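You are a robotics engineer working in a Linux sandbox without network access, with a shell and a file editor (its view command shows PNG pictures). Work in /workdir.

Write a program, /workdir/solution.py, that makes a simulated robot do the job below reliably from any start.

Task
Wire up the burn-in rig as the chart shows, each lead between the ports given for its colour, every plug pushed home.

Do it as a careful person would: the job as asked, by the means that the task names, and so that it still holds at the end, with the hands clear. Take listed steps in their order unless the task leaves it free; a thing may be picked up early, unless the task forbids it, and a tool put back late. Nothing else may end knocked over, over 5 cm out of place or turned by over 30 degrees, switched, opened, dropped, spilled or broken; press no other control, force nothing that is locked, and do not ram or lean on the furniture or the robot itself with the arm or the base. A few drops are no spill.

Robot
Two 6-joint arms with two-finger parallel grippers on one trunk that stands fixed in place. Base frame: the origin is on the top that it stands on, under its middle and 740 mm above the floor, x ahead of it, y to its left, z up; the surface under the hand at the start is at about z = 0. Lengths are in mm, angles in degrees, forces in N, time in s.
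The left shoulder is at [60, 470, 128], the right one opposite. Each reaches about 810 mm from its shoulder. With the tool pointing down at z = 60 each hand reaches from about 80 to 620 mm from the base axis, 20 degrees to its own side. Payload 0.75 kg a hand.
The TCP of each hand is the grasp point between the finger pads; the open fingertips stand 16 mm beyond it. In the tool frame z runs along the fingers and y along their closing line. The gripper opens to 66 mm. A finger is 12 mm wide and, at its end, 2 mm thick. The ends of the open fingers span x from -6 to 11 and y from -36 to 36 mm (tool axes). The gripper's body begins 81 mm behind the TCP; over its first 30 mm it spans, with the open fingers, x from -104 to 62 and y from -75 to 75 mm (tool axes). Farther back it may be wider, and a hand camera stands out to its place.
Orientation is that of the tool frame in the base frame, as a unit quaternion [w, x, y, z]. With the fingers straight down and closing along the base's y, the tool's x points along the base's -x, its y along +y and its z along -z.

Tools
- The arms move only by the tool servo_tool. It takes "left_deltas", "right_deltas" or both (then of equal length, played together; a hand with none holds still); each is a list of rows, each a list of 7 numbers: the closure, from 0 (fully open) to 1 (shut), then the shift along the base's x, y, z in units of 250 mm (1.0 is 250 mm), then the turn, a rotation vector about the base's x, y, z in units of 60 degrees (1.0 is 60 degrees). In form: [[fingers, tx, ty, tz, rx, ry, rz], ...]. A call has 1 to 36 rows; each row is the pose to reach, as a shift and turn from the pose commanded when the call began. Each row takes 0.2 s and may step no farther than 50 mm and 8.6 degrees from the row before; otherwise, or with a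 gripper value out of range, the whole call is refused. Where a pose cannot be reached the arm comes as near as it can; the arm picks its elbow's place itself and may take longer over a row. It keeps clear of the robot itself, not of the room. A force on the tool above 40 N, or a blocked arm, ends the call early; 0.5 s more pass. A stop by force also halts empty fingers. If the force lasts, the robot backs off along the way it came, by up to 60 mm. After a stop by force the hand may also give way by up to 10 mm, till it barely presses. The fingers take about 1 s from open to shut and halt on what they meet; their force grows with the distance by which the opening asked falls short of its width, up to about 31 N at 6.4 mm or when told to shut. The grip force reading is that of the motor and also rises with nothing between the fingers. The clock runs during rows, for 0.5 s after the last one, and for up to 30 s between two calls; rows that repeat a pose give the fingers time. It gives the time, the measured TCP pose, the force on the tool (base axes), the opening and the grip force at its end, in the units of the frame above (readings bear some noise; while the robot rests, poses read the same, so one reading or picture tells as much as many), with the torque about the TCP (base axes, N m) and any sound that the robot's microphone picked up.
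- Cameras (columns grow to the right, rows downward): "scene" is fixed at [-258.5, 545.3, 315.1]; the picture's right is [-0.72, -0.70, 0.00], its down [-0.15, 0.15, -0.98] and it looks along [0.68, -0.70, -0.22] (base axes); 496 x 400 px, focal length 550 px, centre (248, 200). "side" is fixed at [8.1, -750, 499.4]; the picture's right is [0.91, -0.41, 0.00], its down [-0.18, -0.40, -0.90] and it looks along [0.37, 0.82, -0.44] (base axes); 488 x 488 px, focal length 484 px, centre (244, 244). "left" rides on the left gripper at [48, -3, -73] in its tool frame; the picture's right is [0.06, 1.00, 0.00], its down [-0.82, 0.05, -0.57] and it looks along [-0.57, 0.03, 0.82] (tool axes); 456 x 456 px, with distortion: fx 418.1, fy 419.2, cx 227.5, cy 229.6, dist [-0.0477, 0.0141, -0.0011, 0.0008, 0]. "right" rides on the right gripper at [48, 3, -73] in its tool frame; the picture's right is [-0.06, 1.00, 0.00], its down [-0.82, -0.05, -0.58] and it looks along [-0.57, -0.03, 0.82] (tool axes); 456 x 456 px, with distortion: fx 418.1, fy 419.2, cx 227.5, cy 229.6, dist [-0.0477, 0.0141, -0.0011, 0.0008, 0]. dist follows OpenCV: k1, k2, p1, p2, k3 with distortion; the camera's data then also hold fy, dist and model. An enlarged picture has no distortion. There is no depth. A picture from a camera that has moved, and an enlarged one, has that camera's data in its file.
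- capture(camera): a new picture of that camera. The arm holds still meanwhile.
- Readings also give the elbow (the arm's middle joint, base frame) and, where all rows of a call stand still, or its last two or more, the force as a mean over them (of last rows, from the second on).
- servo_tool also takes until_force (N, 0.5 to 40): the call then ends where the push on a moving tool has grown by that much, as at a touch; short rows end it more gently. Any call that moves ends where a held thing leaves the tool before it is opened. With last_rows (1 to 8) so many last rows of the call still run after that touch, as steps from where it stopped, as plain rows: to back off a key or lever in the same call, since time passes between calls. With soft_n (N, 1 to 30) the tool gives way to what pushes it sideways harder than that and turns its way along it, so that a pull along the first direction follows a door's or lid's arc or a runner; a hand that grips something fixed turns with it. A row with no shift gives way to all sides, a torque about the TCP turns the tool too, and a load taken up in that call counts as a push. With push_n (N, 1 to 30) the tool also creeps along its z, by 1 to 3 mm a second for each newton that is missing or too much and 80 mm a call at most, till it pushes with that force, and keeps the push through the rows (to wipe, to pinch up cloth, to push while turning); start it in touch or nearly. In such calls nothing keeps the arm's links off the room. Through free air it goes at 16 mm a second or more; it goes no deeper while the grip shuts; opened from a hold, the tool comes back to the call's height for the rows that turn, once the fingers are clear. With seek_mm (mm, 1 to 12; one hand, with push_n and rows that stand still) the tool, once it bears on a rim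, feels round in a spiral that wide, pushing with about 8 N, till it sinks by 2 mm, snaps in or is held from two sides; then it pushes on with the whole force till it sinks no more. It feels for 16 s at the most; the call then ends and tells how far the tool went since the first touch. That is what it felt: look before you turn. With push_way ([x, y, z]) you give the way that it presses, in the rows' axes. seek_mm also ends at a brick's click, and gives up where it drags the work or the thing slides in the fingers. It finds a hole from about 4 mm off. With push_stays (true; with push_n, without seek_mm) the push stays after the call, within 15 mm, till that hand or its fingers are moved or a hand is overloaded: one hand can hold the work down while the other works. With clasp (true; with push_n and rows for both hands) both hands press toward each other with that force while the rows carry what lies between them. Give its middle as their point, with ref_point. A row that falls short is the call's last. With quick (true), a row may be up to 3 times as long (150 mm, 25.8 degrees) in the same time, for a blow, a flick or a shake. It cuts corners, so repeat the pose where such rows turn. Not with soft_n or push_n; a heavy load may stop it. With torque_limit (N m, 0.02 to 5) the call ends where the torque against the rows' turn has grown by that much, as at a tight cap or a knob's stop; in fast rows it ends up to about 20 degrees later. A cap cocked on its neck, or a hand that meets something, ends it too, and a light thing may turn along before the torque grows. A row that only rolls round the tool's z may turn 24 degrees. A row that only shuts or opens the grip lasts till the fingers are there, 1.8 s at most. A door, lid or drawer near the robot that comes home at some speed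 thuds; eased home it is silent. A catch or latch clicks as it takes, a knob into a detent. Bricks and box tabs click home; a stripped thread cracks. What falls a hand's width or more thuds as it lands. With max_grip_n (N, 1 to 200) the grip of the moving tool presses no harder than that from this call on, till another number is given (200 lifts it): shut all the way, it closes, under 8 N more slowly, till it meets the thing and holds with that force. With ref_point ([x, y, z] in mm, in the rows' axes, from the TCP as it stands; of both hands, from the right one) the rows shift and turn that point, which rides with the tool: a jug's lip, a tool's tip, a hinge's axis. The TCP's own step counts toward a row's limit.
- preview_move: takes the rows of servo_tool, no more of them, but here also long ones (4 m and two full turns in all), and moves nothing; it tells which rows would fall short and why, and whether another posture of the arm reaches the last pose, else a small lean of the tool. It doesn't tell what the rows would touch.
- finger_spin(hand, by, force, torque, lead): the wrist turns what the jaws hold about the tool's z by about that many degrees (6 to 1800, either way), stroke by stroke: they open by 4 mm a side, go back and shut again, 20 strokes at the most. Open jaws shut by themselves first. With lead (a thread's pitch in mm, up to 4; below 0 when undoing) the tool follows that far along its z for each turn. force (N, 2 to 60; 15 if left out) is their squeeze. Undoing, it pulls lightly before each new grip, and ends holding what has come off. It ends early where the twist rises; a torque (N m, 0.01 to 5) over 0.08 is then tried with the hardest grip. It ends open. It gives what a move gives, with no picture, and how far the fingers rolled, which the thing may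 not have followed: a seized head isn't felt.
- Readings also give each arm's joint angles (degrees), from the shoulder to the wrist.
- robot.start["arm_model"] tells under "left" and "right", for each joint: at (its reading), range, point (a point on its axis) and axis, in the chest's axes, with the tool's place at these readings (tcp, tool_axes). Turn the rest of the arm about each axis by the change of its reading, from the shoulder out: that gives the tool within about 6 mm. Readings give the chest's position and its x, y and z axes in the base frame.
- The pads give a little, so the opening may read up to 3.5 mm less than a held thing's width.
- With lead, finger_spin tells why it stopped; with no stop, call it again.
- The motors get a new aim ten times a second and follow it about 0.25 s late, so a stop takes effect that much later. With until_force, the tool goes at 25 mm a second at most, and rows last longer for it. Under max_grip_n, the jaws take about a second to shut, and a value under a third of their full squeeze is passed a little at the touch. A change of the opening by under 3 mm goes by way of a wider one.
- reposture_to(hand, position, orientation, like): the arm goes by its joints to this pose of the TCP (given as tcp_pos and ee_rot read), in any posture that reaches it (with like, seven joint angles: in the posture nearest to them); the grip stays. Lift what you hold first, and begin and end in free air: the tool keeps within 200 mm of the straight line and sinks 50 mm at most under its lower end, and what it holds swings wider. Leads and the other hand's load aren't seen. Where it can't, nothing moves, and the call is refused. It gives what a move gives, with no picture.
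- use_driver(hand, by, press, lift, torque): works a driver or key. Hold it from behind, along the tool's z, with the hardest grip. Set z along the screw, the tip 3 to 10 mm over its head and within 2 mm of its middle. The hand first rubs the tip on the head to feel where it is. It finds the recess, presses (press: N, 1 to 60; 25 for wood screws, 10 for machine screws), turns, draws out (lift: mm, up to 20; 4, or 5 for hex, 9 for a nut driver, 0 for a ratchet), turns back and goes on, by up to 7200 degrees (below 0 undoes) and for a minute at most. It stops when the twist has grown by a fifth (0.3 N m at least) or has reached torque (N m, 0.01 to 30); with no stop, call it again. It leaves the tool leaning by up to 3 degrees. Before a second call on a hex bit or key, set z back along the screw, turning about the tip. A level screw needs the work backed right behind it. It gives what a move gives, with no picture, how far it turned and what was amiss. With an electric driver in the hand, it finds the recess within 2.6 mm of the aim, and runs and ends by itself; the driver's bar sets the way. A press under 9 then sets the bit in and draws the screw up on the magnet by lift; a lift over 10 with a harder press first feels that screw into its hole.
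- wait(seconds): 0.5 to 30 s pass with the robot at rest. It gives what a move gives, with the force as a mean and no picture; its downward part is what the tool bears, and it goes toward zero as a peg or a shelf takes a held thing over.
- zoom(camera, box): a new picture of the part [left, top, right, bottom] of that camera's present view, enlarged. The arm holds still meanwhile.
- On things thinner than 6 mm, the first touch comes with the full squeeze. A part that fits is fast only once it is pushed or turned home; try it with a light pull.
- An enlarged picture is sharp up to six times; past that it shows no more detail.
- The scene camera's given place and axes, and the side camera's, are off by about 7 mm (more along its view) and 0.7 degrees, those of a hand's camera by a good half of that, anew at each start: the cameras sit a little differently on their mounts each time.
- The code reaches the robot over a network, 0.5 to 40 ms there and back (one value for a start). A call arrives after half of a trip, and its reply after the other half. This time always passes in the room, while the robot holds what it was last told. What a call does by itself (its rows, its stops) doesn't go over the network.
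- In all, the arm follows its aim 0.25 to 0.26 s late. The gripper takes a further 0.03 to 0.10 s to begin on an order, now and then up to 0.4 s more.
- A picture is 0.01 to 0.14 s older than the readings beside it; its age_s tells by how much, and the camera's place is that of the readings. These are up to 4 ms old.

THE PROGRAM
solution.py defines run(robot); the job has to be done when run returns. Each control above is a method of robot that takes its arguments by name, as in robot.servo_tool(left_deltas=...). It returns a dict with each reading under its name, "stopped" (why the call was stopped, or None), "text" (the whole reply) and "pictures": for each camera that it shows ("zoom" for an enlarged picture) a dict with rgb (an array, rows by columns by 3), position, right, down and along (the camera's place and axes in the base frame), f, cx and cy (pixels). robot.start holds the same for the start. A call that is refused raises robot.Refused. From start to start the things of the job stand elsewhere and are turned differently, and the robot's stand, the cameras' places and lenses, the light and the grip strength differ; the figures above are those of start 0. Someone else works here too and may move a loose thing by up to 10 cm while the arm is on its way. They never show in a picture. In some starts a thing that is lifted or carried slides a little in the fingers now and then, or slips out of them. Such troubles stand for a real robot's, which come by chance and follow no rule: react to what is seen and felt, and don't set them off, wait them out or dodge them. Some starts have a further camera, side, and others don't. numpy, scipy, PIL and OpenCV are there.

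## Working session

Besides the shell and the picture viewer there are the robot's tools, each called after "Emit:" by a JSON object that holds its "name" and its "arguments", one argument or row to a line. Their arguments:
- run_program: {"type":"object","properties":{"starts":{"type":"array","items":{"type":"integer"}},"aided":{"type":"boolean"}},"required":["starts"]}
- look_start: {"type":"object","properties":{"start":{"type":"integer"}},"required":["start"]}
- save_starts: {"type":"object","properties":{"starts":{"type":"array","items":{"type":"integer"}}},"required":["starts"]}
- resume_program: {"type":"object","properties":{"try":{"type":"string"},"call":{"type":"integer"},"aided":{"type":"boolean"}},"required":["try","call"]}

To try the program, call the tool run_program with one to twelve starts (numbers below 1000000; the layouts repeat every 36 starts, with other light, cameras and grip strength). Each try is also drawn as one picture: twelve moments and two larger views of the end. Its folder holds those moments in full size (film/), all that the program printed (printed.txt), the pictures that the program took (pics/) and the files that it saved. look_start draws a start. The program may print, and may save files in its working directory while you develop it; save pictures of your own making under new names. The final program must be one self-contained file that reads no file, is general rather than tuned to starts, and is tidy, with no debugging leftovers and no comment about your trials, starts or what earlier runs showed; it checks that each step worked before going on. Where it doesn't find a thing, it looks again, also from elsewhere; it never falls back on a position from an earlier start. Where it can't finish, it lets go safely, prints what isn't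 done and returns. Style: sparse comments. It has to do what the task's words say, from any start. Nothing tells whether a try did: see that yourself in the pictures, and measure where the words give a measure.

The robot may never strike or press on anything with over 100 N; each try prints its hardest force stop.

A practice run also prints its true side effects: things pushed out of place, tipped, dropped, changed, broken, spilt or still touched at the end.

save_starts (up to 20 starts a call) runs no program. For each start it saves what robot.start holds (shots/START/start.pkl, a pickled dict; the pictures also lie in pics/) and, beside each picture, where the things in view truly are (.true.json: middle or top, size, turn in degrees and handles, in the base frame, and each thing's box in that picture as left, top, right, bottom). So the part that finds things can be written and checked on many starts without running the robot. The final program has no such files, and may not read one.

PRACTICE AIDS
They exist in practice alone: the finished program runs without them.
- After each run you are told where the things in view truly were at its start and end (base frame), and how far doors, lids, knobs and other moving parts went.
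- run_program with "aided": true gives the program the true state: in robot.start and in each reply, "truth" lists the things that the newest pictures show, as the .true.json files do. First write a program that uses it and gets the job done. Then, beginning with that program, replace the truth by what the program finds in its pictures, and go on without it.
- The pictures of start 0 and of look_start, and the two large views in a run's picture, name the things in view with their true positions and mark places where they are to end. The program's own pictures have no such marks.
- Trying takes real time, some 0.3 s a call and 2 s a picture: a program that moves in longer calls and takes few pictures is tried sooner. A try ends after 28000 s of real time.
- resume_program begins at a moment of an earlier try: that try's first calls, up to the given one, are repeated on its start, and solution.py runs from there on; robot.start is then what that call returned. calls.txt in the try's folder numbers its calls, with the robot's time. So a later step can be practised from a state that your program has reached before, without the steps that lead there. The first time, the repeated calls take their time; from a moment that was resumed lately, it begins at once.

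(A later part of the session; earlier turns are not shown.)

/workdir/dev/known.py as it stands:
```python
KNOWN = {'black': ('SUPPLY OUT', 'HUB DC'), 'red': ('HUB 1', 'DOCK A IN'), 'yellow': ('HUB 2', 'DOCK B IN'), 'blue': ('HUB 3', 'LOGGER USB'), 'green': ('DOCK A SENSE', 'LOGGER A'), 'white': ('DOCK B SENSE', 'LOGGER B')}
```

```bash
cd /workdir; ls; ls src dev | head -100; wc -l src/*.py; cat dev/mk.sh
```

```text
__pycache__
dev
old
pics
runs
shots
solution.py
src
start0
v
dev:
__pycache__
all36.py
ba0.pkl
ba0.py
bench36.pkl
c1.py
c2.py
c3.py
c4.py
cache36.py
cam.py
core.py
e1.py
ed.py
fits.pkl
fits2.pkl
g1.py
kin.py
known.py
l1.py
ld.py
lg.sh
m.py
mk.sh
mont.py
mont2.py
o1.txt
o2.txt
obs.pkl
obs2.pkl
p1.py
p2.py
p3.py
plot.py
plugs36.pkl
q1.py
q2.py
q3.py
q4.py
q5.py
r1.py
r2.py
r3.py
r4.py
r5.py
r6.py
r7.py
r8.py
r9.py
rig.py
s1.py
s10.py
s11.py
s12.py
s13.py
s14.py
s2.py
s3.py
s4.py
s5.py
s9.py
s9b.py
sm.py
surv13.pkl
sv.py
t1.py
t2.py
t3.py
t4.py
t5.py
t6.py
t7.py
t8.py
vis.py
x1.py
x2.py
x3.py
x4.py
x5.py
x6.py
x7.py
x_arc.py
x_arr.py
x_common.py
x_log.py
z1.py

src:
a_head.py
b_view.py
c_arm.py
d_plug.py
e_clutter.py
f_bench.py
g_job.py
  140 src/a_head.py
  306 src/b_view.py
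  303 src/c_arm.py
  212 src/d_plug.py
  126 src/e_clutter.py
  272 src/f_bench.py
  519 src/g_job.py
 1878 total
#!/bin/bash
# usage: mk.sh experiment.py
cd /workdir; cat src/[a-y]_*.py > solution.py; cp solution.py dev/core.py; cat dev/known.py >> dev/core.py; echo 'CHART.update(KNOWN)' >> dev/core.py
if [ $# -gt 0 ]; then cat dev/known.py "$@" >> solution.py; else python3 -c "s=open('solution.py').read(); open('solution.py','w').write(s.rstrip()+'\n')"; fi; python3 -m py_compile solution.py
```

```bash
cd /workdir; cat src/g_job.py
```

```text
def squared(plug, gap):
    """A plug in the hand's frame once the pads have closed on it, or None if they have closed on something else."""
    slack = -0.2 if 'usb' in plug.kind else 0.3
    fits = [k for k, size in ((1, plug.width), (2, plug.height)) if -2 < gap - size < slack]
    if not fits:
        return None
    k = max(fits, key=lambda k: abs(plug.T[1, k]))
    ahead = unit(plug.T[:3, 0] * [1, 0, 1])
    side = Y * np.sign(-ahead[0])
    R = np.transpose([ahead, side, np.cross(ahead, side)]) @ turn(X * 90 * (k == 2 and 'usb' in plug.kind))
    return plug.at(pose(plug.middle * [1, 0, 1] - R @ plug.centre, R))


def takes(arm, grasp):
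    return headroom(grasp.T, grasp.gap, 3) > -1 and arm.reaches(grasp.T, above(grasp.T))


def serves(arm, held, port):
    """Whether the arm can plug in what it holds like this."""
    T = socket(port) @ inverse(held.T)
    return (held.T[1, 1] > 0.7 and headroom(T, 25, 3) > 0
            and arm.reaches(moved(T, 6 * X), moved(T, [-45, 0, CARRY_Z - PORT_Z])))


def as_held(plug, grasp):
    return squared(plug.at(inverse(grasp.T) @ plug.T), plug.breadth - 1)


class Job:
    BLOCKED = 2.2
    # middle and reach of the bench
    WHOLE = (-200, 10), 460
    # shifts of a plug: to nudge it clear, to park it out of another lead's way, to bring it within reach of an arm
    NUDGES = np.array([s for s in product((-25, 0, 25, 50), (-40, -22, 0, 22, 40), [0]) if any(s)], float)
    PARKS = lattice((-35, 0, 30, 60), np.arange(-120, 121, 15))
    RELAYS = lattice(np.arange(-130, 181, 22), np.arange(-300, 301, 15))
    # what each hand's camera looks at to cover the bench: x, y, distance, lean, yaw
    STATIONS = {'left': [(-90, 120, 300, 35, -25), (-210, 100, 360, 15, -35), (-190, 290, 360, 12, -10),
                         (-80, 290, 300, 30, 15)],
                'right': [(-90, -20, 300, 35, 25), (-220, -60, 360, 12, 20), (-220, -250, 360, 15, -40),
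                          (-90, -290, 300, 28, -15), (-90, -150, 300, 30, 0)]}

    def __init__(self, robot):
        self.robot, self.bench = robot, Bench()
        self.arms = [Arm(robot, 'left'), Arm(robot, 'right')]
        self.out = list(self.arms)
        self.tries, self.doubts = dict.fromkeys(PORTS, 0), dict.fromkeys(PORTS, 0)
        self.surveyed, self.doubted, self.searches, self.pressed = False, None, 0, []
        self.chance = np.random.default_rng(0)
        # a fit that has too little to go on ends in one of the last three
        self.faults = Trouble, robot.Refused, ValueError, LookupError, cv2.error

    def use(self, arm):
        """Take the other arm out of the way."""
        others, self.out = [a for a in self.out if a is not arm], list(self.arms)
        for other in others:
            other.travel(other.base @ pose([260, 390 * other.sign, 220], attitude(0)))
        self.out = [arm]

    def nearest(self, place):
        return sorted(self.arms, key=lambda arm: -arm.sign * carry(inverse(arm.base), place)[1])

    def view_from(self, arm, T, seated=False):
        arm.travel(T)
        return arm.look().without([] if seated else self.bench.seated.values())

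    def sweep(self, arm, stations, seated=False, z=5):
        """A picture for each station, from as near its direction as the arm can come."""
        self.use(arm)
        arm.opening, views = GAP, []
        changes = sorted(product(range(0, 31, 6), range(-75, 76, 15)), key=lambda c: 2.5 * c[0] + abs(c[1]))
        for x, y, distance, lean, yaw in stations:
            poses = (arm.vantage(np.array([x, y, z]), distance, lean + a, yaw + b) for a, b in changes)
            T = next((T for T in poses if T is not None), None)
            if T is not None:
                views.append(self.view_from(arm, T, seated))
        return views

    def begin(self):
        """Calibrate both arms against the rig, and their cameras against their fingers."""
        first = {arm: [arm.look(self.robot.start['pictures'][arm.side])] for arm in self.arms}
        for arm, views in first.items():
            for x, y, tilt in ((300, 150, 10), (260, 120, 20), (300, 220, 5), (340, 130, -5), (240, 180, 15)):
                if not arm.fixes:
                    arm.move(pose([x, y * arm.sign, 200], attitude(tilt)), hold=1)
                    views.append(arm.look())
            if not arm.fixes:
                raise Trouble('the rig was not found')
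        for arm, views in first.items():
            y = carry(arm.base, [400, 0, 0])[1] + arm.sign * np.array([130, 0, 150, 240, 190])
            for extra in (0, 12, -12):
                views += self.sweep(arm, zip((-60, -90, -150, -80, -40), y, (200, 300, 340, 280, 170),
                                             (52, 38, 25, 30, 25), arm.sign * np.array([-10, -35, 0, 25, -50]) + extra))
                if arm.find_fingers(views):
                    break

    def read_chart(self):
        """Look along the back of the rig until every name on the chart has been read."""
        entries = []
        for (z, lean), y in product(((140, 65), (90, 52), (190, 72)), (-150, -70, 120, 200, 280, 30, -230)):
            for view in self.sweep(self.nearest([0, y, 0])[0], [(130 + 0.36 * z, y, 410, lean, 0)], z=z):
                entries += chart_entries(view)
            if chart := wiring(entries):
                return CHART.update(chart)
        raise Trouble('the chart could not be read')

    def survey(self):
        """Look the bench over. A missing plug is sought at each lump of its colour, and next time from elsewhere."""
        bench, views = self.bench, []
        shift = np.array([(0, 0, 0, 0, 0), (45, -40, -50, 20, 15), (-70, 70, 40, -8, -20)][self.searches % 3])
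        for arm in sorted(self.arms, key=lambda a: a not in self.out):
            views += self.sweep(arm, self.STATIONS[arm.side] + shift * [1, arm.sign, 1, 1, arm.sign])
        bench.note(views, *self.WHOLE)
        for colour in bench.missing():
            places = blobs([view.without(bench.loose) for view in views], colour, *self.WHOLE)
            for place in places[:2 + self.searches]:
                if colour in bench.missing():
                    with suppress(Unseen):
                        self.close_ups(self.nearest(place)[0], place, (0, 60, -60)[self.searches % 3])
        bench.follow_cables(views)
        self.surveyed, self.searches = True, self.searches + 1 if bench.missing() else 0
        return views

    def close_ups(self, arm, place, facing):
        """Three pictures of a place from directions far enough apart to show how high things lie."""
        self.use(arm)
        options = [(attitude(lean, yaw)[:, 2], yaw, arm.vantage(place, 175, lean, yaw))
                   for lean in (8, 22, 35, 47, 58) for yaw in range(-120, 121, 20)]
        options = [o for o in options if o[2] is not None]
        if len(options) < 3:
            raise Unseen
        rays, yaws = np.array([o[0] for o in options]), np.array([o[1] for o in options])
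        triples = np.array(list(combinations(range(len(options)), 3)))
        a, b, c = rays[triples.T]
        spread = norm(np.cross(b - a, c - a)) / norm(np.array([b - a, c - b, a - c])).max(0)
        merit = 4 * np.minimum(spread, 0.5) + rays[triples, 2].mean(1) * -1.5 - np.ptp(yaws[triples], axis=1) / 400
        merit += (rays[triples] @ attitude(25, facing)[:, 2]).max(1)
        chosen = sorted(triples[merit.argmax()], key=lambda k: yaws[k])
        if abs(yaws[chosen[0]] - facing) < abs(yaws[chosen[2]] - facing):
            chosen.reverse()
        arm.opening = GAP
        views = [self.view_from(arm, options[k][2]) for k in chosen]
        self.bench.note(views, place, 100)
        return views

    def inspect(self, arm, plug):
        """The plug as it lies now, and what is around it."""
        for _ in range(2):
            views, before = self.close_ups(arm, plug.middle - 6 * plug.T[:3, 0], plug.yaw), plug
            alike = [p for p in self.bench.loose if (p.colour, p.kind) == (plug.colour, plug.kind)]
            plug = min(alike, key=lambda p: norm(p.middle - before.middle), default=None)
            if plug is None:
                break
            if norm(plug.middle - before.middle) < 25:
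                return plug, Clutter(views, plug.middle - 6 * plug.T[:3, 0], self.bench.plugs())
            if len(self.bench.open_ports(plug.colour)) == 2:
                break
        raise Unseen

    def direct_arm(self, plug, port, arms=None):
        """An arm that can both take the plug and plug it in, if there is one."""
        for tilt, arm in product((25, 32, 15, 3), arms or self.nearest((plug.middle + socket(port)[:3, 3]) / 2)):
            grasp = Grasp(plug.middle, plug.yaw, tilt)
            if takes(arm, grasp) and serves(arm, as_held(plug, grasp), port):
                return arm
        return None

    def fetching_arm(self, plug):
        """The nearest arm that can take the plug at all."""
        arms = self.nearest(plug.middle)
        return next((arm for flip, arm, tilt in product((0, 180), arms, (25, 32, 15, 3))
                     if takes(arm, Grasp(plug.middle, plug.yaw + flip, tilt))), arms[0])

    def handy(self, plug, port):
        """Whether one arm could take a plug from here to its port, even if it came to lie a little differently."""
        return all(self.direct_arm(plug.at(moved(plug.T, [6, y, 0, 0, 0, -y])), port) for y in (-10, 10))

    def plan(self):
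        """The plug to move next, its port, and the shifts to choose from if it is only to be laid elsewhere."""
        layout = self.bench.layout()
        outlook = {lead: cost + 2 * len(lead.loose) + 0.5 * max(sum(map(self.tries.get, CHART[lead.colour])) - 8, 0)
                   for lead, cost in layout.outlook.items()}
        lead, best = min(outlook, key=outlook.get), (0.9, None)
        if len(lead.loose) == 2 and layout.outlook[lead] > 1.2:
            for plug, port in (move for other in outlook for move in other.errands):
                for _, ease, laid in layout.places(plug, self.PARKS)[:5]:
                    ease -= 0.8 * self.tries[port]
                    if ease > best[0]:
                        ease -= 0.7 * (self.handy(plug, port) and not self.handy(laid, port))
                        best = max(best, (ease, (plug, port, self.PARKS)), key=lambda offer: offer[0])
        if best[1]:
            return best[1]
        _, moves, _ = min(lead.ways, key=lambda way: way[0] + 0.6 * sum(not self.direct_arm(*move) for move in way[1]))
        plug, port = moves[0]
        taut = any(norm(p.tail - seated_in(port).tail) > LEAD - 20 for p in lead.loose if p is not plug)
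        return plug, port, self.RELAYS if taut and not self.tries[port] else None

    def step(self):
        """Bring one plug nearer to its port."""
        plug, port, shifts = self.plan()
        self.tries[port] += 1
        arm = self.direct_arm(plug, port) or self.fetching_arm(plug)
        plug, clutter = self.inspect(arm, plug)
        if (self.direct_arm(plug, port) or arm) is not arm and not self.direct_arm(plug, port, [arm]):
            arm = self.direct_arm(plug, port)
            plug, clutter = self.inspect(arm, plug)
        grasps, doubt = self.grasps(arm, plug, port, clutter), self.doubts[port]
        grasp = next((g for g in grasps if g.firm), None)
        blocked = grasp is None or grasp.harm + doubt > self.BLOCKED
        if blocked:
            grasp = min(grasps, key=lambda g: g.cost + g.firm * max(doubt, 0) + min(doubt, 0) * self.chance.random())
        self.confirm(arm, plug, grasp)
        self.surveyed, self.doubts[port] = False, min(doubt, 0) - 0.8 if blocked else max(doubt, 0) + 1.2
        self.straddle(arm, plug, grasp)
        if blocked:
            return self.nudge(arm, plug, grasp)
        held = self.pick(arm, plug, grasp)
        self.doubts[port] = 0
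        if shifts is None and serves(arm, held, port) and self.plug_in(arm, held, port):
            self.bench.move(plug, seated_in(port))
            self.let_go(arm)
            self.surveyed = bool(self.bench.open_ports(plug.colour))
        else:
            self.lay_down(arm, plug, held, port, self.RELAYS if shifts is None else shifts)

    def grasps(self, arm, plug, port, clutter):
        """The grasps that this arm can make, the best first. Those from which it can plug in count as better."""
        tried, found = set(), []
        for grasp in clutter.grasps(plug):
            kind, entry = (grasp.yaw, grasp.tilt, grasp.firm), moved(grasp.T, grasp.run * turn(Z * plug.yaw)[:, 0])
            if kind not in tried and min(headroom(T, grasp.gap, 3) for T in (entry, grasp.T)) > -1:
                tried.add(kind)
                if takes(arm, grasp):
                    found.append(grasp)
        if not found:
            raise Trouble(f'there is no way to get at the {plug.colour} plug')
        return sorted(found, key=lambda g: g.cost + 1.5 * (not serves(arm, as_held(plug, g), port)))

    def confirm(self, arm, plug, grasp):
        """Look from just above that the plug is still there, unless it has since been found in the same place."""
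        arm.opening = grasp.gap + 14
        now = plug.fitted([self.view_from(arm, above(grasp.T), seated=True)], [3, 3, 0.3, 1, 1, 6])
        shifted = now.match < 0.3 or norm((now.middle - plug.middle) @ plug.T[:3, :3] / [5, 2.5, 5]) > 1
        if shifted and (self.doubted is None or norm(self.doubted.middle - plug.middle) > 2):
            self.doubted = plug
            raise Unseen

    def descend(self, arm, T):
        """Says whether the fingers got all the way down."""
        way = T[:3, 2]
        near = moved(T, -14 * way)
        arm.move(near, speed=45)
        for _ in range(3):
            if abs(between(arm.hand, near)[:3] @ T[:3, 1]) < 0.8:
                break
            arm.arrive(near, way)
        arm.move(T, speed=18, touch=4)
        high = between(T, arm.hand)[2]
        if abs(high) > 1.2 and (high < 3.8 or arm.force[2] < 3):
            arm.arrive(T, way, 3)
        return between(T, arm.hand)[2] < 3.8

    def straddle(self, arm, plug, grasp):
        """Bring the open fingers down around a plug; wider, if one of them lands on it."""
        entry = moved(grasp.T, grasp.run * turn(Z * plug.yaw)[:, 0])
        if grasp.run:
            arm.move(above(entry), speed=80)
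        for wider in (0, 3.2, 6.4):
            arm.opening = grasp.gap + wider
            if self.descend(arm, entry):
                break
        if grasp.run:
            arm.move(grasp.T, speed=20, touch=4)

    def pick(self, arm, plug, grasp):
        """Grip and lift the plug. Gives it with its pose in the hand's frame."""
        # a light touch shows whether a cable is caught too; if so, take hold above it
        arm.grip(plug.breadth - 1.5)
        if arm.gap > plug.breadth + 0.6:
            arm.grip(grasp.gap + 2)
            for _ in range(3):
                if abs(arm.arrive(moved(grasp.T, max(plug.middle[2] - grasp.low - 0.5, 1.5) * Z), Z, 2)[2]) < 0.7:
                    break
            arm.grip(plug.breadth - 1.5)
        if arm.gap > plug.breadth + 0.6:
            raise Trouble(f'something is caught with the {plug.colour} plug')
        arm.grip(HOLD)
        held = squared(plug.at(inverse(arm.hand) @ plug.T), arm.gap)
        if not held:
            raise Trouble(f'the fingers closed to {arm.gap} mm on the {plug.colour} plug')
        ahead = turn(Z * plug.yaw)[:, 0]
        back = grasp.back and not self.bench.tautens(plug.middle, -grasp.back * ahead)
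        clear = moved(arm.hand, -grasp.back * ahead + 1.5 * Z if back else -6 * ahead + 8 * Z)
        arm.move(clear, moved(clear, 28 * Z), speed=50)
        return held

    def in_hand(self, arm, held):
        """Look where the plug sits in the fingers, and correct held by that. Gives the picture, or None if unsure."""
        if arm.gap < 6:
            raise Trouble(f'the {held.colour} plug slipped out of the fingers')
        view = arm.look()
        view.hide_only_pads(arm.gap)
        guesses = [held.at(view.hand @ held.shifted(np.array([slide, 0, slide, 0, pitch, 0])))
                   for pitch, slide in product((0, -14, 14), (0, -3, 3))]
        fits = [guess.fitted([view], [1.5, 0.5, 1.5, 1, 6, 1], (3, 1.5, 0.8)) for guess in guesses]
        plug = max(fits, key=lambda p: p.match + 0.25 * (p is fits[0]))
        # in the shade of the fingers white looks like the mat
        if plug.match < 0.45 or plug.fill < 0.8 and plug.colour != 'white':
            return None
        held.T = inverse(view.hand) @ plug.T
        return view

    def push(self, arm, held, mouth):
        """Put the tip in the mouth of a port and press until the plug snaps home. Says whether it did."""
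        def hand_at(x):
            return moved(mouth, x * X) @ inverse(held.T)

        def tip():
            return carry(arm.hand @ held.T, held.tip * X) - mouth[:3, 3]

        for _ in range(5):
            arm.arrive(hand_at(-held.tip - 2), X)
            if abs(tip()[1:]).max() < 0.6:
                break
        arm.heard.discard('snap')
        arm.move(hand_at(4 - held.tip), speed=10, touch=0)
        for force in (3, 6, 9, 12, 15):
            before = tip()[0]
            arm.press(hand_at(min(before - held.tip + 4, 2)), force * X)
            if 'snap' in arm.heard:
                # the snap comes a little short of home
                arm.press(hand_at(2), max(force + 2, 9) * X)
                return True
            on_rim = tip()[0] - before < 0.5 and before < 1 and force > 3
            if on_rim or tip()[0] > held.tip + 4.5:
                break
        return False

    def plug_in(self, arm, held, port):
        """Says whether the plug is now home; if not, it is still in the hand."""
        def hand_at(x, z=0):
            return moved(socket(port), [x, 0, z]) @ inverse(held.T)

        mark = next(m for m in MARKS if m.name == port)
        arm.travel(hand_at(-45, CARRY_Z - PORT_Z), speed=120, above=CARRY_Z - 5)
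        arm.move(hand_at(-held.tip - 24), hand_at(-held.tip - 14), speed=60, hold=1)
        for offset in ((0, 0, 0), (0, 0, 0.9), (0, 0, -0.9), (0, 1, 0), (0, -1, 0)):
            view = self.in_hand(arm, held)
            if view is None or headroom(hand_at(0), arm.gap, 0) < 0 or arm.posture(hand_at(3), elbow=25) is None:
                break
            mouth = moved(socket(port), offset)
            uv, score = mark.find(view, 10)
            if score > 0.7:
                steps = view.px(mark.place + mark.axes) - view.px(mark.place)
                mouth = moved(mouth, np.linalg.solve(steps.T, uv - view.px(mark.place)) @ mark.axes)
            if self.push(arm, held, mouth):
                return True
            arm.move(hand_at(-held.tip - 14), speed=30, hold=1)
        arm.move(moved(arm.hand, [-15, 0, 25]), speed=60)
        return False

    def let_go(self, arm):
        """Ease off, open the fingers a little and draw them back."""
        if arm.opening <= max(HOLD, arm.gap - 0.5):
            arm.send([moved(arm.command, between(arm.command, arm.aim(arm.q, np.zeros(6))) * s) for s in (0.5, 1)])
            arm.grip(arm.gap + 9)
        T = arm.hand
        if T[2, 3] < 70:
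            arm.move(moved(T, -16 * T[:3, 2]), above(T), speed=70)

    def lay_down(self, arm, plug, held, port, shifts):
        """Lay the plug in a clear place, if possible one from where an arm can take it to its port."""
        def hand_for(laid):
            # a plug on edge is tipped over, one way or the other
            rolls = (0,) if abs(held.T[1, 1]) > 0.7 else (54, 126)[::(-1) ** self.tries[port]]
            poses = (laid.shifted(np.array([0, 0, 0, roll, 0, 0])) @ inverse(held.T) for roll in rolls)
            poses = (moved(T, Z * max(1.5, 1.5 - headroom(T, arm.gap + 9))) for T in poses)
            return next((T for T in poses if T[2, 3] < 35 and arm.reaches(T, moved(T, CARRY_Z * Z))), None)

        best, goal = np.inf, None
        for cost, _, laid in self.bench.layout().places(plug, shifts):
            if cost < best and hand_for(laid) is not None:
                cost += 0 if self.handy(laid, port) else 0.7 if shifts is self.PARKS else 4
                if cost < best:
                    best, goal = cost, laid
        if goal is None:
            raise Trouble(f'there is no place to lay the {plug.colour} plug')
        T = hand_for(goal)
        arm.travel(moved(T, (CARRY_Z - 5) * Z), speed=120, above=CARRY_Z - 5)
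        arm.move(moved(T, 13 * Z), speed=90)
        arm.move(T, speed=30)
        self.bench.move(plug, goal)
        self.let_go(arm)

    def nudge(self, arm, plug, grasp):
        """Slide the plug a little way aside, so that it comes free of what lies on or against it."""
        layout = self.bench.layout()
        lead = layout.leads[plug.colour]

        def cost(shift):
            laid, passing = (plug.at(moved(plug.T, shift * share)) for share in (1, 0.4))
            return (sum(other.hinders(laid) for other in layout.others(lead)) + lead.after(plug, laid).strain
                    + sum(crowds(p, passing) * (3 if p.port else 0.7) for p in self.bench.plugs() if p is not plug)
                    + 9 * ramp(abs(laid.middle[:2] - [-155, 20]), np.array([85, 300]), np.array([185, 450])).sum()
                    + norm(shift) / 100 + self.chance.random() / 3)

        arm.grip(plug.breadth - 2 if grasp.firm else HOLD)
        start = moved(grasp.T, (-6 if grasp.gap == HOLD else 1.5) * Z)
        for shift in sorted(self.NUDGES, key=cost):
            T = moved(start, shift)
            if headroom(T, arm.gap + 9) > 0 and arm.reaches(T, above(T)) and not self.bench.tautens(plug.middle, shift):
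                arm.move(start, T, speed=35, touch=0)
                arm.move(moved(grasp.T, shift + 2 * Z), speed=20, touch=0)
                self.bench.move(plug, plug.at(moved(plug.T, shift)))
                break
        self.let_go(arm)

    def check(self, ports):
        """Look at these ports again. Says whether all their plugs were home."""
        verdicts = []
        for box in list(SHADES)[::1 if self.arms[0] in self.out else -1]:
            row = [port for port in PORTS if port.startswith(box) and port in ports]
            for pair in (row[k:k + 2] for k in range(0, len(row), 2)):
                y = np.mean([PORTS[port][1] for port in pair])
                arm = self.nearest([0, y, 0])[0]
                stations = [(-25, y, 190, 15, -30 * arm.sign), (-15, y, 190, 42, 10 * arm.sign)]
                views = self.sweep(arm, stations, seated=True)
                verdicts += [self.check_port(arm, port, views) for port in pair]
        return all(verdicts)

    def check_port(self, arm, port, views):
        """Says whether the plug was home. One that stands out a little or is hard to see is felt for and pressed in."""
        bench, home = self.bench, seated_in(port)
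        guesses = (home.at(home.T @ pose(x * X, turn(Z * yaw))) for x in (0, -6) for yaw in (0, -12, 12, -22, 22))
        plug = max((guess.fitted(views, [2, 0.5, 0.2, 3, 4, 5]) for guess in guesses), key=lambda p: p.score)
        hole = max((mark.find(view, 4)[1] for mark in MARKS if mark.name == port for view in views), default=0)
        seen, presses = plug.score > 0.5, self.pressed.count(port)
        there = seen or port in bench.seated and hole < 0.8
        if there and port in bench.seated and (plug.T[0, 3] > -0.6 - presses if seen else presses):
            return True
        if there and self.press_in(arm, port, plug if seen else home, views):
            bench.loose = [p for p in bench.loose if p.colour != home.colour or norm(p.middle - home.middle) > 15]
            bench.seated[port] = seated_in(port)
        elif bench.seated.pop(port, None):
            self.surveyed = False
        return False

    def press_in(self, arm, port, plug, views):
        """Says whether there was a plug to press."""
        others = [p for p in self.bench.plugs() if norm(p.middle - plug.middle) > 15]
        clutter = Clutter(views, plug.middle, [plug, *others])
        grasp = min(self.grasps(arm, plug, port, clutter), key=lambda g: g.cost + 50 * (not g.firm))
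        arm.opening = grasp.gap
        arm.travel(above(grasp.T))
        self.pressed.append(port)
        self.straddle(arm, plug, grasp)
        arm.grip(HOLD)
        there = arm.gap > plug.height - 2
        goal = moved(arm.hand, max(-plug.T[0, 3], 0) * X)
        for force in (5, 9, 12) if there else ():
            arm.press(goal, force * X)
        self.let_go(arm)
        return there

    def recover(self):
        """Put down whatever a hand still holds."""
        self.surveyed = False
        for arm in self.arms:
            if arm.opening == HOLD and headroom(arm.hand, arm.gap) > 8:
                T = moved(arm.hand, min(-70 - arm.hand[0, 3], 0) * X)
                with suppress(*self.faults):
                    arm.move(T, moved(T, (6 - headroom(T, arm.gap + 9)) * Z), speed=50)
            with suppress(*self.faults):
                self.let_go(arm)

    def run(self):
        """Says whether every plug was seen to be home in the end."""
        self.begin()
        self.read_chart()
        for _ in range(120):
            try:
                if any('pop' in arm.heard for arm in self.arms):
                    for arm in self.arms:
                        arm.heard.clear()
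                    self.pressed.clear()
                    self.check(list(self.bench.seated))
                elif len(self.bench.seated) == len(PORTS):
                    if self.check(PORTS) and not any('pop' in arm.heard for arm in self.arms):
                        return True
                elif not self.surveyed:
                    self.survey()
                elif self.bench.loose:
                    self.step()
                elif self.searches < 9:
                    self.check(PORTS.keys() - self.bench.seated)
                    self.surveyed = False
                else:
                    break
            except Unseen:
                self.surveyed = False
            except self.faults as trouble:
                print('Trying again:', trouble)
                self.recover()
        return False


def run(robot):
    job, done = Job(robot), False
    try:
        done = job.run()
        job.use(None)
    except job.faults as trouble:
        print('Stopped:', trouble)
        job.recover()
    if not done:
        todo = [f'no plug in {port}' for port in PORTS if port not in job.bench.seated]
        print('Not done:', ', '.join(todo) or 'the last check of the plugs')
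```

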